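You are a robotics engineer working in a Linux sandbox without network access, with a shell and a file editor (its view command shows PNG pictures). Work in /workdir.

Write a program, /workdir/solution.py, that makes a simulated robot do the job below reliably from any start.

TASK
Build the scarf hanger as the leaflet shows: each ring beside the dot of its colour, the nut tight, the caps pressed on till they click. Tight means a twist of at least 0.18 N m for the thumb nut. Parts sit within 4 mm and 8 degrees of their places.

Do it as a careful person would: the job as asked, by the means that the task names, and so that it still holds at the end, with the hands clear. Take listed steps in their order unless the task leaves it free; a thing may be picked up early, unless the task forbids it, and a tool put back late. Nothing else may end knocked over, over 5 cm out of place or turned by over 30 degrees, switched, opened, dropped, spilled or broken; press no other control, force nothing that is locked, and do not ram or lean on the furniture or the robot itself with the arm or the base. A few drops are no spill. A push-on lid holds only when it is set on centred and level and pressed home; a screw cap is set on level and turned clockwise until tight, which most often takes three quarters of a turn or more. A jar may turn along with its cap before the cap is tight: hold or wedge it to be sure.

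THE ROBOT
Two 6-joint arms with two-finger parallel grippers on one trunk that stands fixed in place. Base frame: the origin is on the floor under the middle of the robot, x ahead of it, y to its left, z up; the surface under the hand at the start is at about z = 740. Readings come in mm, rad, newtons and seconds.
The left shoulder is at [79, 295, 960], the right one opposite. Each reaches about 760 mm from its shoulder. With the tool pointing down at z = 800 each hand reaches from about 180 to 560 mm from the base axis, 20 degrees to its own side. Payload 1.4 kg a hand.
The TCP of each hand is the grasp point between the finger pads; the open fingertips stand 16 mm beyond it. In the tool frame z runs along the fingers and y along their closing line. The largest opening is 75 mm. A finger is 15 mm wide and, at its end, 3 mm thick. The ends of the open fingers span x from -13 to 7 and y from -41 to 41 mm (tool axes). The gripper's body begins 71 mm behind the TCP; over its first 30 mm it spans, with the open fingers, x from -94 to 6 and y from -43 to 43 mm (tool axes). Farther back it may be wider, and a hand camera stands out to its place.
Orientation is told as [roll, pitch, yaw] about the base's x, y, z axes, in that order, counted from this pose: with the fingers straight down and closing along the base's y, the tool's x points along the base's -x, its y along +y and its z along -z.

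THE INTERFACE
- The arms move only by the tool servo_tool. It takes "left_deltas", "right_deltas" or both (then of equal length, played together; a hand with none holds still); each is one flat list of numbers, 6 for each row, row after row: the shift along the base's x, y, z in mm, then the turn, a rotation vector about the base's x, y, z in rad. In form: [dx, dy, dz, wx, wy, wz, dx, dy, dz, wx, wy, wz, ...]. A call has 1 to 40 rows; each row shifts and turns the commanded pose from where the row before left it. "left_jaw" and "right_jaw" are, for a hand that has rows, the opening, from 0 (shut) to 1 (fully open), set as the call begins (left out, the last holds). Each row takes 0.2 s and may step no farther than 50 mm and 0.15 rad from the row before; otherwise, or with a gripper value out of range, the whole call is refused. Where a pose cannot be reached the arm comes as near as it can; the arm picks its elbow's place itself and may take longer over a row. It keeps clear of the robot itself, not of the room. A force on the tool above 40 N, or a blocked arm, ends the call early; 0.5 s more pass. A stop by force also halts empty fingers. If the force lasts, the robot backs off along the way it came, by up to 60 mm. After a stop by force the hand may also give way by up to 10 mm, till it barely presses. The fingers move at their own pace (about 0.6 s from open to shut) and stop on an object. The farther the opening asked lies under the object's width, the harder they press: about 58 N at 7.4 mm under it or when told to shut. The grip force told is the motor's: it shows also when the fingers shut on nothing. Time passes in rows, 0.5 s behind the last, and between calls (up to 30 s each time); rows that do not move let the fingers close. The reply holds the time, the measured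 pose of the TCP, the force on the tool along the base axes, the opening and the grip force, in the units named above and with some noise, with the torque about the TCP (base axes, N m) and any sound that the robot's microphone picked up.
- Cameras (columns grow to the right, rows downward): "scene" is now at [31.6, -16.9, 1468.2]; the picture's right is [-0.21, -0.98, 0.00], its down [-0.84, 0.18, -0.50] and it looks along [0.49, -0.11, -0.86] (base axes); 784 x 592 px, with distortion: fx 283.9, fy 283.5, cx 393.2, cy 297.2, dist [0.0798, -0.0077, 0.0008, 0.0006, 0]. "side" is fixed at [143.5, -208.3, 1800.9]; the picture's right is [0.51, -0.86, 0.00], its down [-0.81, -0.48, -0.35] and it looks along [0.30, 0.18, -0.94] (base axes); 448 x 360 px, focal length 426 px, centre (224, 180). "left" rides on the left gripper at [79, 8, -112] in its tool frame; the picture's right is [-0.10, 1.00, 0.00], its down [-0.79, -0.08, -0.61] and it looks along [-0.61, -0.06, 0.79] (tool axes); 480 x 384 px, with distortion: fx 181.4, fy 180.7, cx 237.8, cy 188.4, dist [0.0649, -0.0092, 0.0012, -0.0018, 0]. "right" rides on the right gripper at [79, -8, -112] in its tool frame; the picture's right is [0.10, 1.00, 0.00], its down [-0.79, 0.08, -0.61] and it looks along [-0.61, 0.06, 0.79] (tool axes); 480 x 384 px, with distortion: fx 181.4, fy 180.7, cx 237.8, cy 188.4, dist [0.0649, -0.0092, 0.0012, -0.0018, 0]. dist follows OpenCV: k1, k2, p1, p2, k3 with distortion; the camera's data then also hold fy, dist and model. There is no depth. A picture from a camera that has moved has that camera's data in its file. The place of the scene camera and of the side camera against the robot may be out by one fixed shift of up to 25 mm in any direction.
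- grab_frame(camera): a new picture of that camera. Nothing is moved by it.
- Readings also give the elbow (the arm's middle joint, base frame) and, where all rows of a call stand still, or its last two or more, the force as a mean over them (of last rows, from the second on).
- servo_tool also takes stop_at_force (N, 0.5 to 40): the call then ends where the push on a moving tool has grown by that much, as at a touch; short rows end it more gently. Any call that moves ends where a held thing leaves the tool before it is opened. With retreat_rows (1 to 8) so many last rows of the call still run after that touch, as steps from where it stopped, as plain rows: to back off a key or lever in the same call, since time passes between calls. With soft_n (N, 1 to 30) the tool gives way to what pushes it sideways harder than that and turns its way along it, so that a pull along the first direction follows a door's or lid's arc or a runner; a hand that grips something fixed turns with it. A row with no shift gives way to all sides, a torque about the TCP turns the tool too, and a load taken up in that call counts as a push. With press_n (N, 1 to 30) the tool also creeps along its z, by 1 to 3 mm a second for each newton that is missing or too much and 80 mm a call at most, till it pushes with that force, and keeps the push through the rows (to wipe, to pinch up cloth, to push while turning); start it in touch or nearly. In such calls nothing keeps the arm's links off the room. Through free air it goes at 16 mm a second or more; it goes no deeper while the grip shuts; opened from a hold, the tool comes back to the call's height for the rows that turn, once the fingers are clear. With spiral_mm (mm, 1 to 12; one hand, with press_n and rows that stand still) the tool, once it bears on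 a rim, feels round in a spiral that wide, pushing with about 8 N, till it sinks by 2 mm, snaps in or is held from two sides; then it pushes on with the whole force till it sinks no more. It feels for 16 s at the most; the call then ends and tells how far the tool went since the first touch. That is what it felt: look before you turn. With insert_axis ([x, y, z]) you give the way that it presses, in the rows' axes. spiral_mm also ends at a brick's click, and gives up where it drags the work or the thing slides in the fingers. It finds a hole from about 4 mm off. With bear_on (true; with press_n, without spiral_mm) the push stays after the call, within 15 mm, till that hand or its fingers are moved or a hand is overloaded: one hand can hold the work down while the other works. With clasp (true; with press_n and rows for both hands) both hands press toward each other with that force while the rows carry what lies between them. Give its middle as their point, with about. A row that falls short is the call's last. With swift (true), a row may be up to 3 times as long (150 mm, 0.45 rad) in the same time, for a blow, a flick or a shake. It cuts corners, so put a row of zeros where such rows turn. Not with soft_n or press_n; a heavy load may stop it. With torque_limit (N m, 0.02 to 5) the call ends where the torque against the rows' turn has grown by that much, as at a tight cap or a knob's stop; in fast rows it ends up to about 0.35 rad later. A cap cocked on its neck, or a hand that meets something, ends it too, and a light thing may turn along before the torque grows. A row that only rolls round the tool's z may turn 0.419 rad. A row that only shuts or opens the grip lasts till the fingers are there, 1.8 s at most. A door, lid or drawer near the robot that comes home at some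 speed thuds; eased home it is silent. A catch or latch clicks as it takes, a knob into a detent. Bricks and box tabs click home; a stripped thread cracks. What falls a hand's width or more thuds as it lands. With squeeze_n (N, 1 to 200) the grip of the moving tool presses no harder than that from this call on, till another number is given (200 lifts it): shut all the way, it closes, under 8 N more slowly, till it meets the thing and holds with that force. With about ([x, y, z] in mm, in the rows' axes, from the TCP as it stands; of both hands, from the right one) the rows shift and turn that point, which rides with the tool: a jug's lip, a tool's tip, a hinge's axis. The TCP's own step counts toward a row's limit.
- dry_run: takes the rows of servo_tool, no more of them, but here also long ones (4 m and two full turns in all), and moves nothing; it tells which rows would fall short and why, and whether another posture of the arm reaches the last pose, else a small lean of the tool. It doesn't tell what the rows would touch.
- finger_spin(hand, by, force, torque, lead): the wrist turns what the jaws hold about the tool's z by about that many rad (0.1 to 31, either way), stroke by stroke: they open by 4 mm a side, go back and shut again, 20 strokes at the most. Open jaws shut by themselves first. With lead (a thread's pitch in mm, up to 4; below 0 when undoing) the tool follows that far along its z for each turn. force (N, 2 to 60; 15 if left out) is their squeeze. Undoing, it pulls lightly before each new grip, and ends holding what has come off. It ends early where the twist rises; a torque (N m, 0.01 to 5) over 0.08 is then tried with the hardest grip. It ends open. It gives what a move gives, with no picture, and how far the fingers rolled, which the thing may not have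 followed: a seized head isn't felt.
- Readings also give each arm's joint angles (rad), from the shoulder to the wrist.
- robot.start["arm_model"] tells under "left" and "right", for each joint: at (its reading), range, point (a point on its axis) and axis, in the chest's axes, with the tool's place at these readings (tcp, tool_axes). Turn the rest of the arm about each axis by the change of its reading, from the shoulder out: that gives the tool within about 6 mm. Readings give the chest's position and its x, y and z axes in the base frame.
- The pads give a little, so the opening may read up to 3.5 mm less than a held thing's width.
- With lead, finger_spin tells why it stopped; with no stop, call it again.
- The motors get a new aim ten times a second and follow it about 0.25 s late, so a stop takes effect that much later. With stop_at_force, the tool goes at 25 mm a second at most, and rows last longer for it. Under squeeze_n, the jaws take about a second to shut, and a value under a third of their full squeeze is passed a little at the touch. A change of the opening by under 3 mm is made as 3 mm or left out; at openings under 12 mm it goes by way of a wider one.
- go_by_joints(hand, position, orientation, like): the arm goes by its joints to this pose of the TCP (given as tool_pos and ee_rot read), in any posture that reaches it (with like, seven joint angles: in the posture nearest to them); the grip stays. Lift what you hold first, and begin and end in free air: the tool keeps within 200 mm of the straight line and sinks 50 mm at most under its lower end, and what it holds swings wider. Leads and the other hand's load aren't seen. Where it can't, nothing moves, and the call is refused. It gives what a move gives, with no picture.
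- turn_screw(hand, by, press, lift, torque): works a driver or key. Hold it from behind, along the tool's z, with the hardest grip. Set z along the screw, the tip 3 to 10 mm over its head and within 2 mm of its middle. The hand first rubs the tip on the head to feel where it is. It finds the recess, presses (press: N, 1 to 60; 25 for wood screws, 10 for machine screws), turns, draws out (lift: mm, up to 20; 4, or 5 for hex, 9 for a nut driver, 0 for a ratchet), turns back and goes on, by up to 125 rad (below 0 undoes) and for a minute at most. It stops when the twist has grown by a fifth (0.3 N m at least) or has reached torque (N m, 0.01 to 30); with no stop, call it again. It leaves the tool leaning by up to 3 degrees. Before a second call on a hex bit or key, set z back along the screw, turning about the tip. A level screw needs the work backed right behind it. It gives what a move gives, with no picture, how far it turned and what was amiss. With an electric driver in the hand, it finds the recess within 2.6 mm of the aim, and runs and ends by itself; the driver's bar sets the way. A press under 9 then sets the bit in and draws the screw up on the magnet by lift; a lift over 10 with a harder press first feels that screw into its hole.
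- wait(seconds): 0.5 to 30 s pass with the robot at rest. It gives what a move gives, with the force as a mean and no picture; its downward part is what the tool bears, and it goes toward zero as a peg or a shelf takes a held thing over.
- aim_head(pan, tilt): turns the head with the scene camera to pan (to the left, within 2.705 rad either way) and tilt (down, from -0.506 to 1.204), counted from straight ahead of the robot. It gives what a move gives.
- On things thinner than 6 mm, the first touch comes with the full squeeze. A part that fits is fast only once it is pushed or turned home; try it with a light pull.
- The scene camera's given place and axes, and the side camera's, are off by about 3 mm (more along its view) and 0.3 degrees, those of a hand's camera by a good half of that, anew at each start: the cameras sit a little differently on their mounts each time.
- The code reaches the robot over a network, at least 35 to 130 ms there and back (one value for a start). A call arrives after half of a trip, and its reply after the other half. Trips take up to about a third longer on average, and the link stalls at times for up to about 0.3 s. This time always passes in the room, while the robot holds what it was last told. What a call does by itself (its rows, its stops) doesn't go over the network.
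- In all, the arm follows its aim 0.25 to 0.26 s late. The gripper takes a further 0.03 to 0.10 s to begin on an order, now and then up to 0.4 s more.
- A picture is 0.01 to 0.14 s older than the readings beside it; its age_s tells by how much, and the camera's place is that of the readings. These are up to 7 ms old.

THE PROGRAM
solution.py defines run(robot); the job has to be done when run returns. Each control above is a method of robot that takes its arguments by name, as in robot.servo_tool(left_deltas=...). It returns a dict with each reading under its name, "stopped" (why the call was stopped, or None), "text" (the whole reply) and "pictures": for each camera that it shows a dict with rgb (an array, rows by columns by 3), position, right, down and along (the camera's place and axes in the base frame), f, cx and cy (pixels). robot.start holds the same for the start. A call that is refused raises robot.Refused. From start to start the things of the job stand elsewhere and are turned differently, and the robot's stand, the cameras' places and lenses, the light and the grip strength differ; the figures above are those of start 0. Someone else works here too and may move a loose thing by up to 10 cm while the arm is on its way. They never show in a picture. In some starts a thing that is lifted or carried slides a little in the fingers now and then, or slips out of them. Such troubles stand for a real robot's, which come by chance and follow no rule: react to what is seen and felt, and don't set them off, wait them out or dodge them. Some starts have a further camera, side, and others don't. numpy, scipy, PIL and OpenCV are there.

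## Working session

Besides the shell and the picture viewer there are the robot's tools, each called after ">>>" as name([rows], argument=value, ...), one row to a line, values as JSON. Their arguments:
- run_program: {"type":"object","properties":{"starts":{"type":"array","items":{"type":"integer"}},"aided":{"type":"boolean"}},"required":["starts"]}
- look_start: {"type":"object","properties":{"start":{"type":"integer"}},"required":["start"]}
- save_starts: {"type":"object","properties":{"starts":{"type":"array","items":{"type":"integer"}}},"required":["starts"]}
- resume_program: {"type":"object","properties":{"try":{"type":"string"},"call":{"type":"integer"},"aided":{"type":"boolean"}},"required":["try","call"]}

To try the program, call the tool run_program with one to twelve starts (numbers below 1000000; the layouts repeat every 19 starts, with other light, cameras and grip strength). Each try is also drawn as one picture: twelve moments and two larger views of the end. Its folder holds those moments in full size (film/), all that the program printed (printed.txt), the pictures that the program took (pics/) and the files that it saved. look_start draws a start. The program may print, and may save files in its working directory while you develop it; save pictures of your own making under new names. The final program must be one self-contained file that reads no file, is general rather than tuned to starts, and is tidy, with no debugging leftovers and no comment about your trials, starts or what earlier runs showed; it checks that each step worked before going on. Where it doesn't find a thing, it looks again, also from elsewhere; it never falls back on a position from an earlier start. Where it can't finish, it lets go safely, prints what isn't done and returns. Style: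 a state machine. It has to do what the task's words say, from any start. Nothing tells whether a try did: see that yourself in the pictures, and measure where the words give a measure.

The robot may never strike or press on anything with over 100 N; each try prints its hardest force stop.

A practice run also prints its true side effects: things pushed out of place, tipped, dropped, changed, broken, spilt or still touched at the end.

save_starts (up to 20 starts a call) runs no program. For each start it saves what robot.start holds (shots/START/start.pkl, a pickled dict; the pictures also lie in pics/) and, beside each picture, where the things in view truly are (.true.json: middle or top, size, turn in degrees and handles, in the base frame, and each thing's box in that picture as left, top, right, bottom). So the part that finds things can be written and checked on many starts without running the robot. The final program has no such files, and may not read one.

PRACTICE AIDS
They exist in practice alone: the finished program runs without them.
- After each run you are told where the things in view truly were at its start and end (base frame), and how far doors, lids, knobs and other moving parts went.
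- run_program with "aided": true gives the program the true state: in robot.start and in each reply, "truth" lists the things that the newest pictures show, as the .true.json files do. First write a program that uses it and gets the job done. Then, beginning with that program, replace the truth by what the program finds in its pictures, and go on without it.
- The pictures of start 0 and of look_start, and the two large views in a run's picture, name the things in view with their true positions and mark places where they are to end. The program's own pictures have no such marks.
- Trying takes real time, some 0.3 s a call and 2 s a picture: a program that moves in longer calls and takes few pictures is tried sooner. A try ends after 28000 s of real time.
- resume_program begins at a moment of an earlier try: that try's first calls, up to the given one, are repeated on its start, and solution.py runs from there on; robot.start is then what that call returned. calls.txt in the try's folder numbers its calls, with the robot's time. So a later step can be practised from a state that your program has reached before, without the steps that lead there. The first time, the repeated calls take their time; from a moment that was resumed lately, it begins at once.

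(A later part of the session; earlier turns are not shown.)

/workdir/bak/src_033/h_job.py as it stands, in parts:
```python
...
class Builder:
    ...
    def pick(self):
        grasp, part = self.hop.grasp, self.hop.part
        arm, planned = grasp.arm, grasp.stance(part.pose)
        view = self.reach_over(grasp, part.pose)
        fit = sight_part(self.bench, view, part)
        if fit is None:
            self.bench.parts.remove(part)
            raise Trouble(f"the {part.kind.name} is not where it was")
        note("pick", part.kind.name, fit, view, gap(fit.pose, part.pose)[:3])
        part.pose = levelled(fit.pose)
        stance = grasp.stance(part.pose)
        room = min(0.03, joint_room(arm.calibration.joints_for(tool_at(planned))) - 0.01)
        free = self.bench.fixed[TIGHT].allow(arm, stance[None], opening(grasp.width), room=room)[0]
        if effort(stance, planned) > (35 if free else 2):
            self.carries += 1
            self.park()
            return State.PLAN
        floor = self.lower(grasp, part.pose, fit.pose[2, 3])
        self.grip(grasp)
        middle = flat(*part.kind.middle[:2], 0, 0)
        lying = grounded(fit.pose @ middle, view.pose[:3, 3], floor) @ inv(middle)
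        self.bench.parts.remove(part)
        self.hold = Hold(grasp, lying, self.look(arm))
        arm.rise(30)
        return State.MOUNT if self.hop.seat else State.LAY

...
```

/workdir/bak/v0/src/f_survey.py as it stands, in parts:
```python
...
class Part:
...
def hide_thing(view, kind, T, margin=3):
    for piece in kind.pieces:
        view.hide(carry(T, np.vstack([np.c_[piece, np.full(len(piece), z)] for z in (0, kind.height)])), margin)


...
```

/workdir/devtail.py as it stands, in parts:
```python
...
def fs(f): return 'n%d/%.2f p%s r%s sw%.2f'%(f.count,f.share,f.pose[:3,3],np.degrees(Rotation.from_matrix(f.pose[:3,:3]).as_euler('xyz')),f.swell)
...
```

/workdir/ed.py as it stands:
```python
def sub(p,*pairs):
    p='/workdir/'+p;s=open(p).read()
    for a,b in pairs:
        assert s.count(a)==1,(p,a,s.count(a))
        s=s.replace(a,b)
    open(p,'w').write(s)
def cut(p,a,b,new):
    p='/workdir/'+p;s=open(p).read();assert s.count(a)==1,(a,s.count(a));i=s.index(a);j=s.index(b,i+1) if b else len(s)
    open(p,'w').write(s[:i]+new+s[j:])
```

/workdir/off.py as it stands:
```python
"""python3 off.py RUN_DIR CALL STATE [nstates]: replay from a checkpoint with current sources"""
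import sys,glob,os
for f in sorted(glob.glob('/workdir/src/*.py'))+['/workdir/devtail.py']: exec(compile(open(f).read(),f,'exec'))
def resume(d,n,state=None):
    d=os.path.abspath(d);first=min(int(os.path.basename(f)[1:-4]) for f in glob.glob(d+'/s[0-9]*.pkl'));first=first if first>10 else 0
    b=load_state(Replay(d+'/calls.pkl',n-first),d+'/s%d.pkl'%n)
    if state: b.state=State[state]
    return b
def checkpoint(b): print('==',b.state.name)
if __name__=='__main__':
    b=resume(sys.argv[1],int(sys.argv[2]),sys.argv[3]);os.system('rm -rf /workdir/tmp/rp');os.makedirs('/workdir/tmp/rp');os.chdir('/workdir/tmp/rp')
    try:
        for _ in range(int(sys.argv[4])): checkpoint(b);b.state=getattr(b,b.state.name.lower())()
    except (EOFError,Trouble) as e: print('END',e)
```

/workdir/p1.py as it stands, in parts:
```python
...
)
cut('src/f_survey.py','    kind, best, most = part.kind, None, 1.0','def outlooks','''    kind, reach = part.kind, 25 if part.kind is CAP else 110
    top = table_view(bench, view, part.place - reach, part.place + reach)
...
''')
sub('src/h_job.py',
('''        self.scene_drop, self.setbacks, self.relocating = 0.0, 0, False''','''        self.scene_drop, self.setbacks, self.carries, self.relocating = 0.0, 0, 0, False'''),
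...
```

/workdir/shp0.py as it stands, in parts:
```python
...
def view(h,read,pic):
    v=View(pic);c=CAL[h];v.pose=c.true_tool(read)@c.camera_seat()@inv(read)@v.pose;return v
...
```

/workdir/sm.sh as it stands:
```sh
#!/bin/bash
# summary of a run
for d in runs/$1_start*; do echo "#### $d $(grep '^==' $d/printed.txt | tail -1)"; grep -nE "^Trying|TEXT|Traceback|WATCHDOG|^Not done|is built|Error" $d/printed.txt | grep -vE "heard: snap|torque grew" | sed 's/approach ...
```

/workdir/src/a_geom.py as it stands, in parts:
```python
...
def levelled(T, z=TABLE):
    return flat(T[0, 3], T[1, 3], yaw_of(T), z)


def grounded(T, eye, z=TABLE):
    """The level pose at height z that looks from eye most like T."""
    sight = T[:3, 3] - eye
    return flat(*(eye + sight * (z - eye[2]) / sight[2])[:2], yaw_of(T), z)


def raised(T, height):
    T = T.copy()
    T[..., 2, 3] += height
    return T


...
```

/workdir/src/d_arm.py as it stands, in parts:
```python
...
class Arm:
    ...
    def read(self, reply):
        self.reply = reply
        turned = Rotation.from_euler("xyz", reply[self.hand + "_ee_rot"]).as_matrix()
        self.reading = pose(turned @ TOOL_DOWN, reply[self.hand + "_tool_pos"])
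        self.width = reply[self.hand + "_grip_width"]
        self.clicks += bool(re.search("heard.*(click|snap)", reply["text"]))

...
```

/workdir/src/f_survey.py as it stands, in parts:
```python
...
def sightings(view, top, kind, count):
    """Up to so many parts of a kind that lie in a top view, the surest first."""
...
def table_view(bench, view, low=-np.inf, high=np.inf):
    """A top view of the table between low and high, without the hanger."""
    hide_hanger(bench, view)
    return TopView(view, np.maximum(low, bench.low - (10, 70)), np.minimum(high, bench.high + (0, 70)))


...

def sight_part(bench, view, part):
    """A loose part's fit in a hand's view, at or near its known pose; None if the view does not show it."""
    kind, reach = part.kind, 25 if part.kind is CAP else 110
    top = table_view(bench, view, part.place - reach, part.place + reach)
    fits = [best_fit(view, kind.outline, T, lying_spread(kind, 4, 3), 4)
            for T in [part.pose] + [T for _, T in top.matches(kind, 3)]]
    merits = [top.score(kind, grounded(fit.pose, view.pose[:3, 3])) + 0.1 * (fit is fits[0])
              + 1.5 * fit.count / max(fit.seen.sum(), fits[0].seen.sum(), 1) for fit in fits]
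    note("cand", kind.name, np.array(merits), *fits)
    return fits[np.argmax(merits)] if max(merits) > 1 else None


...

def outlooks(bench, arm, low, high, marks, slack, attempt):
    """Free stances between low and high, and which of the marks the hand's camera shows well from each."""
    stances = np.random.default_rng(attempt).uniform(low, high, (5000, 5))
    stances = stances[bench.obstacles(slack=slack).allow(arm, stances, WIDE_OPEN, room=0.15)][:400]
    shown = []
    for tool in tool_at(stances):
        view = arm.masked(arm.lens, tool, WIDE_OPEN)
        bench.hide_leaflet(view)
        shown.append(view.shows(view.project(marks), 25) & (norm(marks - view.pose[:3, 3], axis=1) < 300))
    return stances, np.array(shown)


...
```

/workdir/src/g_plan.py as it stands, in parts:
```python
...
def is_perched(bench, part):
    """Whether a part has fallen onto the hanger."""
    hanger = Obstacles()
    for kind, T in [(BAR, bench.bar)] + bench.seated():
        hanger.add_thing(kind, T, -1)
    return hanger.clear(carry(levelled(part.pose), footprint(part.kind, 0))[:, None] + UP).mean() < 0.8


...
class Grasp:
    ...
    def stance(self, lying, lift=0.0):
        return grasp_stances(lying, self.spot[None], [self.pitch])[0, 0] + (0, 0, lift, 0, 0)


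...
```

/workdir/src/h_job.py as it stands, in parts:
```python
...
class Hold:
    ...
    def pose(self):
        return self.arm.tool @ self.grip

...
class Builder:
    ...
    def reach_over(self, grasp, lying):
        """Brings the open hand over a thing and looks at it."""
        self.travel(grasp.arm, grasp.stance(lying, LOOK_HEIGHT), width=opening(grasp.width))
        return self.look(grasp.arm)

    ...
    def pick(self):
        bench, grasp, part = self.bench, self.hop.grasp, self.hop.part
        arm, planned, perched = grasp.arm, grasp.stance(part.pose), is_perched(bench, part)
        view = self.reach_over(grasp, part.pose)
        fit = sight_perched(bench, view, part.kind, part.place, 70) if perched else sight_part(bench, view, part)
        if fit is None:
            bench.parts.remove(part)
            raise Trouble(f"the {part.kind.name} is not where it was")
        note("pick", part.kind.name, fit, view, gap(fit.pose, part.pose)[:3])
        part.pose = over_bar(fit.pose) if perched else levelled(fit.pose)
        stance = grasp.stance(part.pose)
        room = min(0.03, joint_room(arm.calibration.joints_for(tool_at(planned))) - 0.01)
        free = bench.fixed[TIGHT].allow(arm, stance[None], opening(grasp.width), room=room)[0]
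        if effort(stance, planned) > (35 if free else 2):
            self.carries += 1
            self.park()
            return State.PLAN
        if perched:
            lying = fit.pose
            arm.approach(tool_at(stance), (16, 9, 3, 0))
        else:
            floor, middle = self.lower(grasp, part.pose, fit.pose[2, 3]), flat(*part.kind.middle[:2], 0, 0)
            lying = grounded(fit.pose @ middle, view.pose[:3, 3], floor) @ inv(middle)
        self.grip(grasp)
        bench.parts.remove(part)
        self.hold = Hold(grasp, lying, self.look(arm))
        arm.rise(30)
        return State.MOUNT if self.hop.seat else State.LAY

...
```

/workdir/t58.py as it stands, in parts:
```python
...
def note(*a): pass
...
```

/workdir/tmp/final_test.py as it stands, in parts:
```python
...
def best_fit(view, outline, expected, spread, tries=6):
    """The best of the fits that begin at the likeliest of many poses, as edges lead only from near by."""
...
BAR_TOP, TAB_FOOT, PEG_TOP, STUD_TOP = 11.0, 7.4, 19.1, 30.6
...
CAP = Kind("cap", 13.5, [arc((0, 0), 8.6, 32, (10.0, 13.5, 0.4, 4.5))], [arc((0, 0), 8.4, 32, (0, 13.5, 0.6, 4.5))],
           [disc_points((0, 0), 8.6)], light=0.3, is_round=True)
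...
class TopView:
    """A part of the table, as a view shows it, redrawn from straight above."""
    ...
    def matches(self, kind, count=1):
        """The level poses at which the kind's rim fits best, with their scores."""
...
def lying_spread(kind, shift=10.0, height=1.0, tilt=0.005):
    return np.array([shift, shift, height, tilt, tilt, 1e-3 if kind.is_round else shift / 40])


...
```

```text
truly, at the start (base frame, mm): hanger bar middle [495.0, -172.0, 755.0], turned 116.0 degrees; hanger ring middle [672.0, -556.0, 746.0], turned -78.0 degrees; hanger ring middle [644.0, -458.0, 746.0], turned -5.0 degrees; hanger ring middle [423.0, -436.0, 746.0], turned 160.0 degrees; hanger ring middle [416.0, -542.0, 746.0], turned 111.0 degrees; hanger ring middle [547.0, -454.0, 746.0], turned -86.0 degrees; hanger hook middle [565.0, 233.0, 746.0], turned 37.0 degrees; clamp disc middle [690.0, 244.0, 744.0], turned 6.0 degrees; thumb nut middle [546.0, 125.0, 746.0], turned 20.0 degrees; ring cap middle [406.0, 131.0, 747.0], turned -138.0 degrees; ring cap middle [467.0, 124.0, 747.0], turned 127.0 degrees; ring cap middle [468.0, 231.0, 747.0], turned -57.0 degrees; ring cap middle [444.0, 182.0, 747.0], turned 25.0 degrees; ring cap middle [409.0, 277.0, 747.0], turned -42.0 degrees; red tape gun middle [274.0, 434.0, 769.0], turned 10.0 degrees; brown carton right wall middle [240.0, 660.0, 744.0], turned to 2.0 degrees (shut 90.0, open 0.0)
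truly, at the end (base frame, mm): hanger bar middle [459.0, -210.0, 756.0], turned 98.0 degrees; hanger ring middle [537.0, -355.0, 746.0], turned 100.0 degrees; hanger ring middle [526.0, -278.0, 746.0], turned 100.0 degrees; hanger ring middle [515.0, -201.0, 746.0], turned 99.0 degrees; hanger ring middle [503.0, -124.0, 746.0], turned 99.0 degrees; hanger ring middle [492.0, -47.0, 746.0], turned 99.0 degrees; hanger hook middle [400.0, -220.0, 746.0], turned 99.0 degrees; clamp disc middle [442.0, -213.0, 756.0], turned -4.0 degrees; thumb nut middle [442.0, -213.0, 766.0], turned -8.0 degrees; ring cap middle [473.0, -129.0, 758.0], turned -139.0 degrees; ring cap middle [462.0, -52.0, 758.0], turned 128.0 degrees; ring cap middle [484.0, -207.0, 758.0], turned -58.0 degrees; ring cap middle [507.0, -361.0, 758.0], turned 26.0 degrees; ring cap middle [496.0, -284.0, 758.0], turned -41.0 degrees; red tape gun middle [274.0, 434.0, 769.0], turned 10.0 degrees; brown carton right wall middle [240.0, 660.0, 744.0], turned to 2.0 degrees (shut 90.0, open 0.0)
truly, parts that move: brown carton right wall turns from 90 (shut) to 0 (open) degrees: 2 at the start, 2 to 2 on the way, 2 at the end
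]
sight [ 0.7  -0.17  3.58] [-0.55  0.27  0.  ]
SUNK 0 4.52 [ 0.7  -0.17] 0.65 [0. 0.]
DEPTH 4.52 [ 0.7  -0.17] 0.65
  press 14.09 2.25 5.90
  press 13.59 3.91 10.40
  press 13.27 5.02 15.10
  press 12.79 7.33 19.60
  press 12.17 8.67 24.00
  press 11.86 9.89 28.70
  TEXT 925 heard: snap
  press 10.67 11.88 32.50
== 928 SURVEY 1802s real 1708
survey n86/0.97 p[ 463.89 -217.72  738.93] r[-0.05 -0.22 98.08] sw-0.05 []
== 931 PLAN 1812s real 1715
== 931 FINISH 1812s real 1715
The hanger is built.
-----------------------------------------------------------------------------------------------------------------------------------------------------------------------------------------------------------------------------------------------------------------------------------------------------------------------------------------------------------------------------------------------------------------------------------------------------------------------------------------------------------------------------------------------------------------------------------------------------------------------------------------------------------------------------------------------------------------------------------------------------------------------------------------------------------------------------------------------------------------------------------------------------------------------------------------------------------------------------------------------------------------------------------------------------------------------------------------------------------------------------------------------------------------------------------------------------------------------------------------------------------------------------------------------------------------------------------------------------------------------------------------------------------------------------------------------------------------------------------------------------------------------------------------------------------------------------------------------------------------------------------------------------------------------------------------------------------------------------------------------------------------------------------------------------------------------------------------------------------------------------------------------------------------------------------------------------------------------------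---------------------------------------------------------------------------------------------------

start 152: the program ran to its end; ended at 389 s after 129 calls; force stops 0; side effects: none; picture: runs/038_start152/film.png
truly, at the start (base frame, mm): hanger bar middle [427.0, -65.0, 755.0], turned -92.0 degrees; hanger ring middle [535.0, -438.0, 746.0], turned -109.0 degrees; hanger ring middle [620.0, -326.0, 746.0], turned -138.0 degrees; hanger ring middle [355.0, -356.0, 746.0], turned 175.0 degrees; hanger ring middle [386.0, -476.0, 746.0], turned -160.0 degrees; hanger ring middle [503.0, -322.0, 746.0], turned -73.0 degrees; hanger hook middle [526.0, 339.0, 746.0], turned -13.0 degrees; clamp disc middle [627.0, 311.0, 744.0], turned 93.0 degrees; thumb nut middle [647.0, 221.0, 746.0], turned -97.0 degrees; ring cap middle [432.0, 214.0, 747.0], turned -59.0 degrees; ring cap middle [372.0, 210.0, 747.0], turned 65.0 degrees; ring cap middle [358.0, 253.0, 747.0], turned -59.0 degrees; ring cap middle [406.0, 255.0, 747.0], turned 57.0 degrees; ring cap middle [371.0, 328.0, 747.0], turned -154.0 degrees; lip balm middle [290.0, -675.0, 772.0], turned -90.0 degrees; rolled undercap middle [210.0, -675.0, 775.0], turned -90.0 degrees
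truly, at the end (base frame, mm): hanger bar middle [406.0, -99.0, 755.0], turned -90.0 degrees; hanger ring middle [535.0, -438.0, 746.0], turned -109.0 degrees; hanger ring middle [620.0, -326.0, 746.0], turned -138.0 degrees; hanger ring middle [355.0, -356.0, 746.0], turned 175.0 degrees; hanger ring middle [386.0, -476.0, 746.0], turned -160.0 degrees; hanger ring middle [503.0, -322.0, 746.0], turned -73.0 degrees; hanger hook middle [344.0, 119.0, 746.0], turned 0.0 degrees; clamp disc middle [627.0, 311.0, 744.0], turned 93.0 degrees; thumb nut middle [647.0, 221.0, 746.0], turned -97.0 degrees; ring cap middle [432.0, 214.0, 747.0], turned -59.0 degrees; ring cap middle [372.0, 210.0, 747.0], turned 65.0 degrees; ring cap middle [358.0, 253.0, 747.0], turned -59.0 degrees; ring cap middle [406.0, 255.0, 747.0], turned 57.0 degrees; ring cap middle [371.0, 328.0, 747.0], turned -154.0 degrees; red tape gun middle [224.0, 534.0, 769.0], turned 10.0 degrees; rolled undercap middle [210.0, -675.0, 775.0], turned -90.0 degrees
373s real 328
perched n84/0.70 p[333.91  73.4  746.96] r[-3.75  1.68 -0.12] sw-0.06 n28/0.23 p[281.72  87.25 749.39] r[  3.66  -9.66 -47.99] sw-0.12 n50/0.42 p[292.42  83.64 748.2 ] r[ -0.93  -5.66 -36.37] sw-0.18 [0.45, 0.4, 0.35]
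EXC 
Trying to take a part: the hook is not where it was.
== 128 RECOVER 382s real 335
== 128 SURVEY 382s real 335
== 129 FINISH 389s real 339
Not done: hook, clamp disc, thumb nut, pink ring, orange ring, green ring, blue ring, purple ring, cap, cap, cap, cap, cap.
--------------------------------------------------------------------------------------------------------------------------------------------------------------------------------------------------------------------------------------------------------------------------------------------------------------------------------------------------------------------------------------------------------------------------------------------------------------------------------------------------------------------------------------------------------------------------------------------------------------------------------------------------------------------------------------------------------------------------------------------------------------------------------------------------------------------------------------------------------------------------------------------------------------------------------------------------------------------------------------------------------------------------------------------------------------------------------------------------------------------------------------------------------------------------------------------------------------------------------------------------------------------------------------------------------------------------------------------------------------------------------------------------------------------------------------------------------------------------------------------------------------------------------------------------------------------------------------------------------------------------------------------------------------------------------------------------------------------------------------------------------------------------------------------------------------------------------------------------------------------------------------------------------------------------------------------------------------------------------------------------------------------------------------------------------------------------------

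start 153: the program ran to its end; ended at 1457 s after 800 calls; force stops 0; side effects: none; picture: runs/038_start153/film.png
truly, at the start (base frame, mm): hanger bar middle [433.0, 63.0, 755.0], turned -92.0 degrees; hanger ring middle [450.0, -353.0, 746.0], turned 53.0 degrees; hanger ring middle [554.0, -280.0, 746.0], turned 15.0 degrees; hanger ring middle [296.0, -163.0, 746.0], turned 124.0 degrees; hanger ring middle [341.0, -327.0, 746.0], turned -93.0 degrees; hanger ring middle [407.0, -196.0, 746.0], turned -89.0 degrees; hanger hook middle [403.0, 412.0, 746.0], turned 76.0 degrees; clamp disc middle [517.0, 316.0, 744.0], turned 90.0 degrees; thumb nut middle [469.0, 318.0, 746.0], turned 89.0 degrees; ring cap middle [341.0, 257.0, 747.0], turned 46.0 degrees; ring cap middle [333.0, 330.0, 747.0], turned 10.0 degrees; ring cap middle [306.0, 220.0, 747.0], turned 82.0 degrees; ring cap middle [405.0, 301.0, 747.0], turned -99.0 degrees; ring cap middle [289.0, 462.0, 747.0], turned 139.0 degrees; lip balm middle [240.0, -575.0, 772.0], turned -90.0 degrees; rolled undercap middle [160.0, -575.0, 775.0], turned -90.0 degrees
truly, at the end (base frame, mm): hanger bar middle [388.0, -10.0, 756.0], turned -98.0 degrees; hanger ring middle [354.0, 154.0, 746.0], turned -99.0 degrees; hanger ring middle [343.0, 77.0, 746.0], turned -101.0 degrees; hanger ring middle [331.0, -1.0, 746.0], turned -99.0 degrees; hanger ring middle [320.0, -78.0, 746.0], turned -100.0 degrees; hanger ring middle [309.0, -155.0, 746.0], turned -100.0 degrees; hanger hook middle [448.0, -17.0, 746.0], turned -96.0 degrees; clamp disc middle [406.0, -12.0, 756.0], turned 20.0 degrees; thumb nut middle [405.0, -12.0, 766.0], turned 66.0 degrees; ring cap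 middle [341.0, -161.0, 758.0], turned 47.0 degrees; ring cap middle [352.0, -83.0, 758.0], turned 8.0 degrees; ring cap middle [374.0, 71.0, 758.0], turned 81.0 degrees; ring cap middle [363.0, -6.0, 758.0], turned -101.0 degrees; ring cap middle [385.0, 148.0, 758.0], turned 138.0 degrees; rolled undercap middle [160.0, -575.0, 775.0], turned -90.0 degrees; lip balm middle [240.0, -575.0, 772.0], turned -90.0 degrees
[-1.74  1.73  4.02] [ 1.22  0.84 -0.01]
SUNK 1 4.08 [-1.74  1.73] 2.33 [-0.32  0.76]
DEPTH 4.08 [-1.74  1.73] 2.33
  press 14.65 4.89 8.60
  press 14.33 6.06 13.30
  press 14.21 7.63 18.20
  press 13.79 8.16 22.80
  press 13.49 9.04 27.50
  press 13.18 10.34 32.20
  TEXT 794 heard: snap
  press 11.99 11.41 36.00
== 797 SURVEY 1446s real 1461
survey n144/0.96 p[395.62  -2.16 739.43] r[  0.16   0.01 -98.18] sw-0.06 []
== 800 PLAN 1457s real 1469
== 800 FINISH 1457s real 1469
The hanger is built.
--------------------------------------------------------------------------------------------------------------------------------------------------------------------------------------------------------------------------------------------------------------------------------------------------------------------------------------------------------------------------------------------------------------------------------------------------------------------------------------------------------------------------------------------------------------------------------------------------------------------------------------------------------------------------------------------------------------------------------------------------------------------------------------------------------------------------------------------------------------------------------------------------------------------------------------------------------------------------------------------------------------------------------------------------------------------------------------------------------------------------------------------------------------------------------------------------------------------------------------------------------------------------------------------------------------------------------------------------------------------------------------------------------------------------------------------------------------------------------------------------------------------------------------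------------------------------------------------------------------------------------------------------------------------------------------------------------------------------------------------------------------------------------------------------------------------------------------------------------------------------------------------------------------------------------------------------------------------------------------------------------------------------------------------------------------------------------------

start 155: the program ran to its end; ended at 1652 s after 886 calls; force stops 0; side effects: none; picture: runs/038_start155/film.png
truly, at the start (base frame, mm): hanger bar middle [497.0, -48.0, 755.0], turned 113.0 degrees; hanger ring middle [586.0, -444.0, 746.0], turned -151.0 degrees; hanger ring middle [671.0, -344.0, 746.0], turned -98.0 degrees; hanger ring middle [443.0, -344.0, 746.0], turned 2.0 degrees; hanger ring middle [459.0, -489.0, 746.0], turned -123.0 degrees; hanger ring middle [563.0, -303.0, 746.0], turned -89.0 degrees; hanger hook middle [494.0, 357.0, 746.0], turned 6.0 degrees; clamp disc middle [636.0, 277.0, 744.0], turned 119.0 degrees; thumb nut middle [582.0, 246.0, 746.0], turned 92.0 degrees; ring cap middle [405.0, 237.0, 747.0], turned -98.0 degrees; ring cap middle [443.0, 178.0, 747.0], turned 104.0 degrees; ring cap middle [461.0, 252.0, 747.0], turned -88.0 degrees; ring cap middle [388.0, 299.0, 747.0], turned 87.0 degrees; ring cap middle [384.0, 364.0, 747.0], turned 90.0 degrees; rolled undercap middle [260.0, -675.0, 775.0], turned -90.0 degrees; lip balm middle [340.0, -675.0, 772.0], turned -90.0 degrees
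truly, at the end (base frame, mm): hanger bar middle [436.0, -85.0, 756.0], turned 83.0 degrees; hanger ring middle [473.0, -246.0, 746.0], turned 84.0 degrees; hanger ring middle [482.0, -168.0, 746.0], turned 84.0 degrees; hanger ring middle [492.0, -92.0, 746.0], turned 82.0 degrees; hanger ring middle [502.0, -14.0, 746.0], turned 83.0 degrees; hanger ring middle [512.0, 64.0, 746.0], turned 84.0 degrees; hanger hook middle [377.0, -79.0, 746.0], turned 84.0 degrees; clamp disc middle [418.0, -83.0, 756.0], turned 133.0 degrees; thumb nut middle [419.0, -83.0, 766.0], turned 52.0 degrees; ring cap middle [471.0, -11.0, 758.0], turned -134.0 degrees; ring cap middle [452.0, -166.0, 758.0], turned 104.0 degrees; ring cap middle [462.0, -88.0, 758.0], turned -88.0 degrees; ring cap middle [481.0, 66.0, 758.0], turned 86.0 degrees; ring cap middle [442.0, -243.0, 758.0], turned 90.0 degrees; red tape gun middle [274.0, 534.0, 769.0], turned 10.0 degrees; perfume roller middle [180.0, -675.0, 774.0], turned -90.0 degrees
truly, parts that move: brown carton right wall turns from 90 (shut) to 0 (open) degrees: 2 at the start, 2 to 2 on the way, 2 at the end
 1.21  0.01]
sight [-0.41 -0.42  1.85] [-0.02  1.16  0.  ]
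RUBBED 6.25 [-0.41 -0.42] 0.37
DEPTH 6.25 [-0.41 -0.42] 0.37
  press 14.19 2.77 5.30
  press 13.77 3.56 9.90
  press 13.33 5.32 14.50
  press 13.02 6.94 19.20
  press 12.81 7.60 24.00
  press 12.29 9.08 28.50
  TEXT 881 heard: snap
  press 11.07 10.00 32.30
== 884 SURVEY 1644s real 1565
survey n126/0.97 p[436.93 -72.46 737.52] r[-0.13 -0.13 83.1 ] sw-0.01 []
== 886 PLAN 1652s real 1571
== 886 FINISH 1652s real 1571
The hanger is built.
----------------------------------------------------------------------------------------------------------------------------------------------------------------------------------------------------------------------------------------------------------------------------------------------------------------------------------------------------------------------------------------------------------------------------------------------------------------------------------------------------------------------------------------------------------------------------------------------------------------------------------------------------------------------------------------------------------------------------------------------------------------------------------------------------------------------------------------------------------------------------------------------------------------------------------------------------------------------------------------------------------------------------------------------------------------------------------------------------------------------------------------------------------------------------------------------------------------------------------------------------------------------------------------------------------------------------------------------------------------------------------------------------------------------------------------------------------------------------------------------------------------------------------------------------------------------------------------------------------------------------------------------------------------------------------------------------------------------------------------------------------------------------------------------------------------------------------------------------------------------------------------------------------------------------------------------------------------------------------------------------------------------------------------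----------------------------------------

start 158: the program ran to its end; ended at 2070 s after 1134 calls; force stops 0; side effects: none; picture: runs/038_start158/film.png
truly, at the start (base frame, mm): hanger bar middle [542.0, -105.0, 755.0], turned -90.0 degrees; hanger ring middle [621.0, -582.0, 746.0], turned -96.0 degrees; hanger ring middle [718.0, -442.0, 746.0], turned 103.0 degrees; hanger ring middle [478.0, -392.0, 746.0], turned -78.0 degrees; hanger ring middle [572.0, -480.0, 746.0], turned 179.0 degrees; hanger ring middle [594.0, -365.0, 746.0], turned -107.0 degrees; hanger hook middle [604.0, 340.0, 746.0], turned 143.0 degrees; clamp disc middle [446.0, 234.0, 744.0], turned 39.0 degrees; thumb nut middle [611.0, 174.0, 746.0], turned 134.0 degrees; ring cap middle [461.0, 70.0, 747.0], turned 106.0 degrees; ring cap middle [622.0, 77.0, 747.0], turned 49.0 degrees; ring cap middle [437.0, 132.0, 747.0], turned -70.0 degrees; ring cap middle [534.0, 234.0, 747.0], turned 33.0 degrees; ring cap middle [505.0, 325.0, 747.0], turned -58.0 degrees; red tape gun middle [324.0, 484.0, 769.0], turned 10.0 degrees; brown carton right wall middle [290.0, 710.0, 744.0], turned to 2.0 degrees (shut 90.0, open 0.0)
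truly, at the end (base frame, mm): hanger bar middle [518.0, -168.0, 756.0], turned -93.0 degrees; hanger ring middle [470.0, -10.0, 746.0], turned -92.0 degrees; hanger ring middle [466.0, -86.0, 746.0], turned -95.0 degrees; hanger ring middle [461.0, -165.0, 746.0], turned -93.0 degrees; hanger ring middle [457.0, -243.0, 746.0], turned -93.0 degrees; hanger ring middle [452.0, -320.0, 746.0], turned -94.0 degrees; hanger hook middle [578.0, -172.0, 746.0], turned -94.0 degrees; clamp disc middle [536.0, -169.0, 756.0], turned -29.0 degrees; thumb nut middle [536.0, -169.0, 766.0], turned 96.0 degrees; ring cap middle [497.0, -89.0, 758.0], turned 109.0 degrees; ring cap middle [484.0, -322.0, 758.0], turned 53.0 degrees; ring cap middle [502.0, -11.0, 758.0], turned -66.0 degrees; ring cap middle [493.0, -166.0, 758.0], turned 35.0 degrees; ring cap middle [488.0, -244.0, 758.0], turned -54.0 degrees; red tape gun middle [324.0, 484.0, 769.0], turned 10.0 degrees; perfume roller middle [230.0, -725.0, 774.0], turned -90.0 degrees
truly, parts that move: brown carton right wall turns from 90 (shut) to 0 (open) degrees: 2 at the start, 2 to 2 on the way, 2 at the end; brown carton right bottom flap turns from 90 (shut) to 0 (open) degrees: -0 at the start, -0 to -0 on the way, -0 at the end
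 0.11  0.07 -0.02] [ 0.    1.88 -0.  ]
sight [-0.86  0.71  3.9 ] [ 1.34  0.2  -0.  ]
SUNK 1 4.20 [-0.86  0.71] 0.56 [-0.87  0.12]
DEPTH 4.20 [-0.86  0.71] 0.56
  press 15.28 3.73 6.10
  press 15.08 4.45 10.90
  press 14.78 6.53 15.60
  press 14.48 8.01 20.30
  TEXT 1129 heard: snap
  press 13.49 9.51 24.30
== 1132 SURVEY 2064s real 2037
survey n133/0.93 p[ 515.08 -171.97  738.86] r[  0.18   0.2  -92.92] sw-0.04 []
== 1134 PLAN 2070s real 2041
== 1134 FINISH 2070s real 2041
The hanger is built.
-----------------------------------------------------------------------------------------------------------------------------------------------------------------------------------------------------------------------------------------------------------------------------------------------------------------------------------------------------------------------------------------------------------------------------------------------------------------------------------------------------------------------------------------------------------------------------------------------------------------------------------------------------------------------------------------------------------------------------------------------------------------------------------------------------------------------------------------------------------------------------------------------------------------------------------------------------------------------------------------------------------------------------------------------------------------------------------------------------------------------------------------------------------------------------------------------------------------------------------------------------------------------------------------------------------------------------------------------------------------------------------------------------------------------------------------------------------------------------------------------------------------------------------------------------------------------------------------------------------------------------------------------------------------------------------------------------------------------------------------------------------------------------------------------------------------------------------------------------------------------------------------------------------------------------------------------------------------------------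---------------------------------------------------------------------------------------------------
```

```bash
cd /workdir && ./sm.sh 038 6 160 | grep -v "^$" | head -70; grep -v "^calib\|^  " runs/038_start152/printed.txt | sed -n 1,75p | cut -c1-210
```

```text
#### runs/038_start144 == 896 FINISH 1612s real 1563
698:The hanger is built.
#### runs/038_start145 == 944 FINISH 1823s real 1736
688:The hanger is built.
#### runs/038_start146 == 979 FINISH 1817s real 1758
819:The hanger is built.
#### runs/038_start147 == 889 FINISH 1524s real 1583
791:The hanger is built.
#### runs/038_start148 == 854 FINISH 1619s real 1530
644:The hanger is built.
#### runs/038_start149 == 785 FINISH 1447s real 1404
649:The hanger is built.
#### runs/038_start150 == 990 FINISH 1848s real 1782
253:Trying to turn the nut tight: the nut does not come down tight.
761:The hanger is built.
#### runs/038_start151 == 931 FINISH 1812s real 1715
686:The hanger is built.
#### runs/038_start152 == 129 FINISH 389s real 339
47:Trying to take a part: the hook is not where it was.
56:Trying to take a part: the hook is not where it was.
141:Not done: hook, clamp disc, thumb nut, pink ring, orange ring, green ring, blue ring, purple ring, cap, cap, cap, cap, cap.
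#### runs/038_start153 == 800 FINISH 1457s real 1469
220:Trying to put the part on its pin: as it lies in the fingers, the pink ring does not reach its pin.
681:The hanger is built.
#### runs/038_start155 == 886 FINISH 1652s real 1571
642:The hanger is built.
#### runs/038_start158 == 1134 FINISH 2070s real 2041
832:The hanger is built.
== 0 EXPLORE 0s real 0
bench [417.48 -65.89] -91.81 [ 289.48 -521.89] [684.48 412.11] [532.67 -39.52] ['pink', 'orange', 'green', 'blue', 'purple']
== 4 SURVEY 8s real 16
survey n195/0.68 p[417.17 -65.82 740.53] r[  0.23  -0.08 -91.73] sw-0.10 ['ho', 'cl', 'th', 'pi', 'or', 'gr', 'bl', 'pu', 'ca', 'ca', 'ca', 'ca', 'ca']
== 5 PLAN 8s real 20
== 5 CALIBRATE 8s real 20
== 23 PLAN 63s real 63
== 23 CALIBRATE 63s real 63
== 39 PLAN 106s real 99
site 5.88 [-20.   -35.     0.     0.     0.     0.03]
== 39 SLIDE 106s real 112
low [-0.68  0.17] 1.71 -0.12
shut 2.52 54.40
slide [-16.53 -34.79   0.     0.     0.     0.06]
slide [ 1.97 -0.28  0.    0.    0.    0.01]
== 57 SURVEY 142s real 137
survey n193/0.67 p[395.57 -99.7  741.02] r[  0.22  -0.04 -90.26] sw-0.10 ['ho', 'cl', 'th', 'pi', 'or', 'gr', 'bl', 'pu', 'ca', 'ca', 'ca', 'ca', 'ca']
== 60 PLAN 151s real 145
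HOP hook left [23.97 73.98 -1.33  7.8 ] 0.00 [504.92 292.27] [322.47  78.01] False 3.09
== 60 PICK 151s real 146
pick hook n48/0.61 p[505.43 298.16 737.09] r[ -0.03   0.08 -12.61] sw-0.08 [ 0.51  5.9  -2.91]
low [-1.47 -0.33] 2.30 -3.14
shut -0.46 9.40
grip n28/0.52 p[-352.66  552.07  736.83] r[-0.    0.02 83.05] sw0.06 [ 0.52  0.59 -0.04] 9.40
== 76 LAY 177s real 163
== 82 SURVEY 191s real 178
survey n196/0.68 p[395.5  -99.81 741.14] r[  0.23   0.02 -90.23] sw-0.10 ['ho', 'cl', 'th', 'pi', 'or', 'gr', 'bl', 'pu', 'ca', 'ca', 'ca', 'ca', 'ca']
== 84 PLAN 198s real 186
HOP hook left [20.48 54.19 -2.16  7.8 ] 0.00 [367.01  82.28] [395.97 137.34] False 1.12
== 84 PICK 198s real 186
perched n52/0.59 p[290.15  91.39 751.19] r[ -6.38   3.78 -40.96] sw-0.01 n76/0.57 p[349.91  75.99 748.65] r[-6.19  1.15 12.89] sw0.01 n53/0.68 p[317.9   75.56 750.52] r[ -8.74   3.45 -14.21] sw0.30 [0.57, 0.54,
EXC 
Trying to take a part: the hook is not where it was.
== 86 RECOVER 208s real 193
== 86 SURVEY 208s real 193
survey n198/0.69 p[395.49 -99.69 741.17] r[  0.24  -0.06 -90.27] sw-0.11 ['ho', 'cl', 'th', 'pi', 'or', 'gr', 'bl', 'pu', 'ca', 'ca', 'ca', 'ca', 'ca']
== 88 PLAN 216s real 201
HOP hook left [15.88 86.92 -0.7   7.8 ] 0.00 [367.03  82.26] [358.12 124.59] False 1.09
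== 88 PICK 216s real 202
perched n60/0.44 p[331.78  81.14 748.68] r[ 0.77 -2.22  3.64] sw0.00 n42/0.55 p[393.44 108.84 749.36] r[-4.61  2.84 59.77] sw0.12 n56/0.52 p[375.71  88.67 746.83] r[-3.6   4.15 37.27] sw-0.02 [0.63, 0.55, 0.52]
EXC 
Trying to take a part: the hook is not where it was.
== 90 RECOVER 225s real 208
== 90 SURVEY 225s real 208
survey n195/0.68 p[395.62 -99.79 740.94] r[  0.22   0.06 -90.21] sw-0.09 ['ho', 'cl', 'th', 'pi', 'or', 'gr', 'bl', 'pu', 'ca', 'ca', 'ca', 'ca', 'ca']
== 92 PLAN 232s real 214
HOP hook left [-17.16  85.77   3.91   7.8 ] 8.00 [366.94  82.26] [442.74 125.8 ] False 1.19
== 92 PICK 232s real 215
perched n47/0.47 p[344.22  73.43 747.91] r[-5.7   4.9   8.01] sw0.19 n51/0.53 p[306.01  79.3  749.99] r[ -6.95   0.68 -24.71] sw0.18 n63/0.48 p[292.25  87.64 742.3 ] r[ -2.34   0.29 -38.49] sw0.05 [0.63, 0.58, 
EXC 
Trying to take a part: the hook is not where it was.
== 94 RECOVER 242s real 221
== 94 SURVEY 242s real 221
survey n197/0.68 p[395.52 -99.72 741.11] r[  0.24  -0.   -90.24] sw-0.11 ['ho', 'cl', 'th', 'pi', 'or', 'gr', 'bl', 'pu', 'ca', 'ca', 'ca', 'ca', 'ca']
== 96 PLAN 251s real 228
HOP hook left [-17.16  85.77   0.77   7.8 ] 0.00 [366.86  82.21] [437.62  87.3 ] False 0.96
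== 96 PICK 251s real 229
perched n66/0.51 p[330.21  73.84 749.86] r[-7.29  7.97 -3.82] sw0.02 n38/0.30 p[288.41  82.72 748.2 ] r[  2.25  12.19 -37.26] sw-0.01 n44/0.35 p[351.76  74.19 748.26] r[-1.75  5.82 15.86] sw-0.15 [0.53, 0.44, 0
EXC 
Trying to take a part: the hook is not where it was.
== 98 RECOVER 259s real 235
== 98 SURVEY 259s real 235
survey n195/0.68 p[395.58 -99.73 741.  ] r[  0.24  -0.06 -90.27] sw-0.11 ['ho', 'cl', 'th', 'pi', 'or', 'gr', 'bl', 'pu', 'ca', 'ca', 'ca', 'ca', 'ca']
== 100 PLAN 266s real 240
HOP hook left [ 6.81 91.74 -0.28  7.8 ] 0.00 [369.53  83.64] [357.37 143.8 ] False 0.93
== 100 PICK 266s real 241
perched n92/0.74 p[334.2   74.56 741.47] r[-2.56  1.23 -1.37] sw-0.02 n39/0.48 p[397.74 123.2  749.34] r[-1.23  4.15 74.35] sw-0.07 n35/0.26 p[334.78 165.19 750.6 ] r[  -0.72  -14.26 -178.47] sw0.10 [0.58, 0.45
EXC 
Trying to take a part: the hook is not where it was.
== 102 RECOVER 274s real 247
== 102 SURVEY 274s real 247
survey n198/0.69 p[395.66 -99.73 740.84] r[  0.23   0.02 -90.22] sw-0.10 ['ho', 'cl', 'th', 'pi', 'or', 'gr', 'bl', 'pu', 'ca', 'ca', 'ca', 'ca', 'ca']
== 104 PLAN 282s real 253
HOP hook right [-13.09  88.95   0.56   7.8 ] 16.00 [367.03  82.26] [385.63 142.5 ] False 1.30
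== 104 PICK 282s real 255
```

```bash
cd /workdir && ls runs/038_start152/pics | grep png | sed -n 24,40p | tr '\n' ' '; ls runs/038_start152/*.jpg | sed -n 22,40p | xargs -n1 basename | tr '\n' ' '; f=$(ls runs/038_start152/*survey.jpg | sed -n 3p); g=$(ls runs/038_start152/*perched.jpg | head -1); python3 - <<E
import cv2,numpy as np
a=cv2.imread("$f")[250:850,400:1200];b=cv2.imread("$g");b=cv2.resize(b,(750,600))
cv2.imwrite('tmp/a.png',np.hstack([a,b]))
E
```

```text
068_left.png 071_left.png 077_scene.png 080_left.png 094_left.png 105_scene.png 107_left.png 110_scene.png 112_left.png 115_scene.png 117_left.png 120_scene.png 122_left.png 125_scene.png 127_left.png 130_scene.png 133_right.png o022_bar.jpg o023_survey.jpg o024_pick.jpg o025_grip.jpg o026_bar.jpg o027_survey.jpg o028_perched.jpg o029_bar.jpg o030_survey.jpg o031_perched.jpg o032_bar.jpg o033_survey.jpg o034_perched.jpg o035_bar.jpg o036_survey.jpg o037_perched.jpg o038_bar.jpg o039_survey.jpg o040_perched.jpg 
```

View /workdir/tmp/a.png

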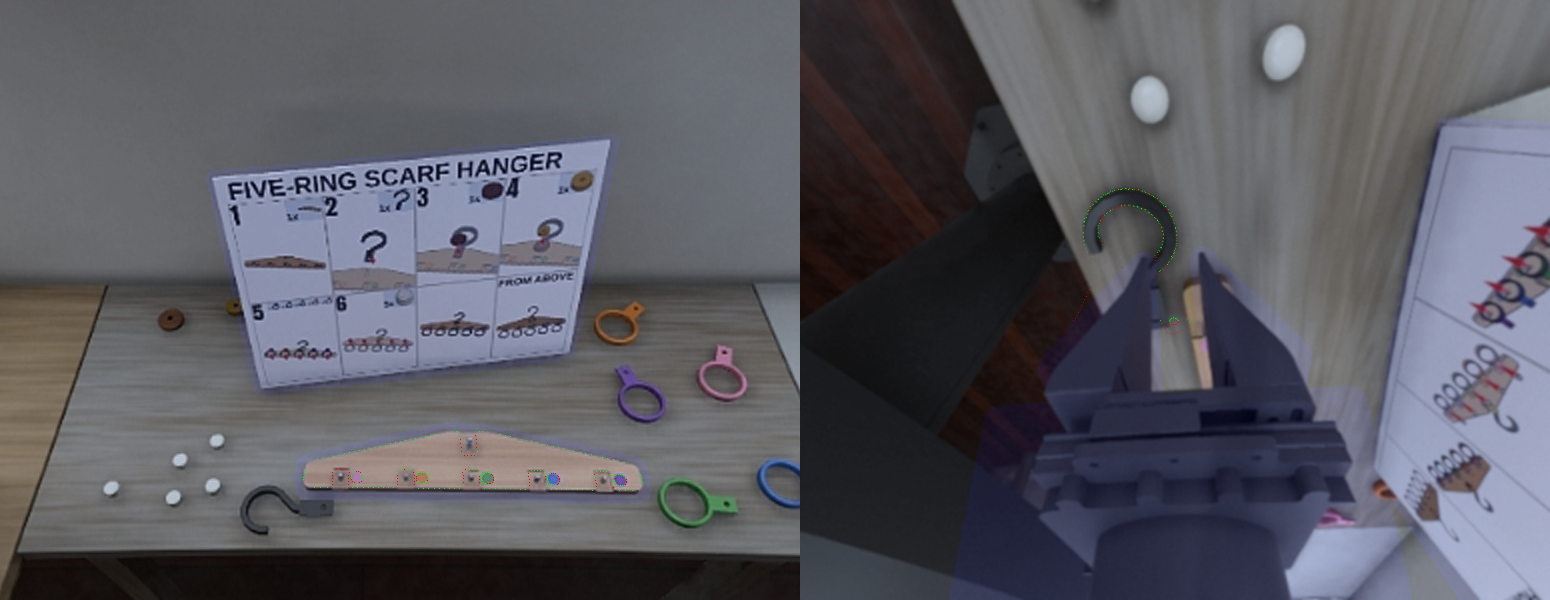

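```bash
cd /workdir && cat > p_ed.py <<'E'
from ed import *
cut('src/f_survey.py','def sight_part(','def outlooks(','''def sight_lying(bench, view, part):
    """The fit of a part that lies on the table, at or near its known pose; None if the view shows none."""
    kind, reach = part.kind, 25 if part.kind is CAP else 110
    top = table_view(bench, view, part.place - reach, part.place + reach)
    fits = [best_fit(view, kind.outline, T, lying_spread(kind, 4, 3), 4)
            for T in [levelled(part.pose)] + [T for _, T in top.matches(kind, 3)]]
    merits = [top.score(kind, grounded(fit.pose, view.pose[:3, 3])) + 0.1 * (fit is fits[0])
              + 1.5 * fit.count / max(fit.seen.sum(), fits[0].seen.sum(), 1) for fit in fits]
    note("cand", kind.name, np.array(merits), *fits)
    return fits[np.argmax(merits)] if max(merits) > 1 else None


def sight_perched(bench, view, kind, place, reach):
    """The fit of a part that lies on the hanger, maybe aslant, near a place; None if the view shows none."""
    for T in (T for seated, T in bench.seated() if seated is kind):
        hide_thing(view, kind, T)
    top = TopView(view, place - reach, place + reach, BAR_TOP + 7)
    fits = [best_fit(view, kind.outline, raised(T, BAR_TOP), lying_spread(kind, 4, 2.5, 0.12), 4)
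            for score, T in top.matches(kind, 3) if score > 0.2]
    note("perched", *fits, view, [round(float(score), 2) for score, T in top.matches(kind, 3)])
    fits = [fit for fit in fits if fit.count > 0.4 * len(kind.outline) and is_perched(bench, Part(kind, fit.pose))]
    return max(fits, key=lambda fit: fit.score, default=None)


def sight_part(bench, view, part):
    """A loose part's fit in a hand's view, or None; and whether it lies on the hanger."""
    perched = sight_perched(bench, view, part.kind, part.place, 70) if is_perched(bench, part) else None
    lying = sight_lying(bench, view, part)
    return (perched, True) if perched and (not lying or perched.count > lying.count) else (lying, False)


def sight_missing(bench, view, kind):
    """Up to one part of a kind that a hand's view shows, on the table or else on the hanger."""
    place = view.pose[:2, 3]
    fit = sight_perched(bench, view, kind, place, 220)
    found = sightings(view, table_view(bench, view, place - 260, place + 260), kind, 1)
    return found if found or fit is None else [Part(kind, fit.pose)]


''')
sub('src/h_job.py',
('''        arm, planned, perched = grasp.arm, grasp.stance(part.pose), is_perched(bench, part)
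''','''        arm, planned = grasp.arm, grasp.stance(part.pose)
'''),
('fit = sight_perched(bench, view, part.kind, part.place, 70) if perched else sight_part(bench, view, part)','fit, perched = sight_part(bench, view, part)'))
E
python3 p_ed.py; cat > t71.py <<'E'
from off import *
import re as _re
d=os.path.abspath(sys.argv[1]);L=open(d+'/printed.txt').read().split('\n')
QUIET|={'perched'}
for i,l in enumerate(L):
    if l.startswith('==') and ' PICK ' in l and L[i+1].startswith('perched'):
        n=int(l.split()[1]);b=resume(d,n,'PICK');os.chdir('/workdir/tmp')
        g,p=b.hop.grasp,b.hop.part
        try:
            v=b.reach_over(g,p.pose);f,per=sight_part(b.bench,v,p);print(n,p.kind.name,p.pose[:3,3],fs(f) if f else None,per)
        except Exception as e: print(n,'ERR',e)
E
for r in 038_start152 037_start77 037_start84 037_start85 037_start86 037_start60 037_start61 037_start63 037_start65 036_start78 036_start80 036_start89; do echo $r; python3 t71.py runs/$r; done
```

```text
038_start152
84 hook [367.01  82.28 752.  ] n50/0.52 p[363.05  80.74 740.75] r[ 0.01  0.05 24.6 ] sw0.05 False
88 hook [367.03  82.26 752.  ] n59/0.70 p[365.46  81.35 737.41] r[-0.02  0.01 25.65] sw0.02 False
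92 hook [366.94  82.26 752.  ] n68/0.71 p[335.31  73.56 740.57] r[-0.14  0.02  0.58] sw0.04 False
96 hook [366.86  82.21 752.  ] n86/0.69 p[334.65  74.3  740.71] r[-0.09  0.07 -0.05] sw0.10 False
100 hook [369.53  83.64 752.  ] n95/0.77 p[335.08  74.39 740.14] r[-0.13  0.15  0.01] sw-0.03 False
104 hook [367.03  82.26 752.  ] n89/0.63 p[334.28  75.36 741.87] r[-0.11  0.21  0.35] sw-0.03 False
110 hook [369.54  83.69 752.  ] n63/0.77 p[365.29  80.55 738.16] r[ 0.04  0.04 25.66] sw0.05 False
114 hook [369.54  83.66 752.  ] n60/0.65 p[370.16  84.6  739.9 ] r[-0.01  0.09 31.83] sw-0.05 False
118 hook [366.93  82.27 752.  ] n98/0.76 p[334.84  74.32 740.52] r[-0.33  0.21  0.09] sw0.03 False
122 hook [366.95  82.2  752.  ] n62/0.73 p[365.57  80.68 737.99] r[-0.11 -0.02 25.63] sw0.06 False
126 hook [366.92  82.27 752.  ] n95/0.79 p[334.75  74.44 740.38] r[-0.09  0.02  0.54] sw0.11 False
037_start77
259 clamp disc [362.74 179.99 752.  ] n59/0.92 p[362.37 179.05 752.25] r[0.33 1.27 0.  ] sw-0.11 True
037_start84
183 clamp disc [436.33  25.11 752.  ] n51/0.80 p[434.93  25.27 750.2 ] r[1.06 2.61 0.02] sw-0.01 True
037_start85
241 clamp disc [417.22  -4.86 752.  ] n47/0.73 p[417.68  -3.57 751.9 ] r[-0.13  0.29 -0.  ] sw-0.13 True
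037_start86
037_start60
244 thumb nut [494.65 118.08 752.  ] n67/0.76 p[478.99 111.76 752.07] r[-2.02 -0.29  0.01] sw-0.04 True
037_start61
175 thumb nut [324.49  29.54 752.  ] n82/0.79 p[314.67  27.85 753.47] r[-21.06   4.66  -0.85] sw0.04 True
037_start63
209 clamp disc [ 466.   -292.33  752.  ] n54/0.84 p[ 465.63 -293.37  752.92] r[-1.6   0.46 -0.01] sw-0.11 True
037_start65
192 clamp disc [425.38  42.41 752.  ] n60/0.94 p[424.54  42.47 750.97] r[-0.87 -0.54  0.01] sw0.04 True
036_start78
495 orange ring [305.67 206.39 740.  ] n57/0.52 p[302.52 206.22 740.89] r[-14.79   6.81  79.02] sw-0.05 True
036_start80
397 orange ring [316.94 -33.52 740.  ] n72/0.66 p[352.95   8.18 759.31] r[ 15.53   1.15 -90.26] sw-0.13 True
402 orange ring [352.98   7.99 759.61] n18/0.40 p[353.6    7.46 737.98] r[  0.02   0.02 -89.65] sw-0.03 False
410 orange ring [323.61 -33.98 740.  ] n62/0.57 p[353.22  11.55 755.41] r[ 11.5    2.53 -86.28] sw-0.16 True
415 orange ring [352.9    9.84 757.26] n85/0.77 p[353.44   8.31 758.12] r[ 15.08   0.19 -90.15] sw-0.08 True
036_start89
216 clamp disc [439.73  -4.04 749.72] n63/0.98 p[438.43  -4.24 750.84] r[0.26 0.53 0.  ] sw-0.06 True
```

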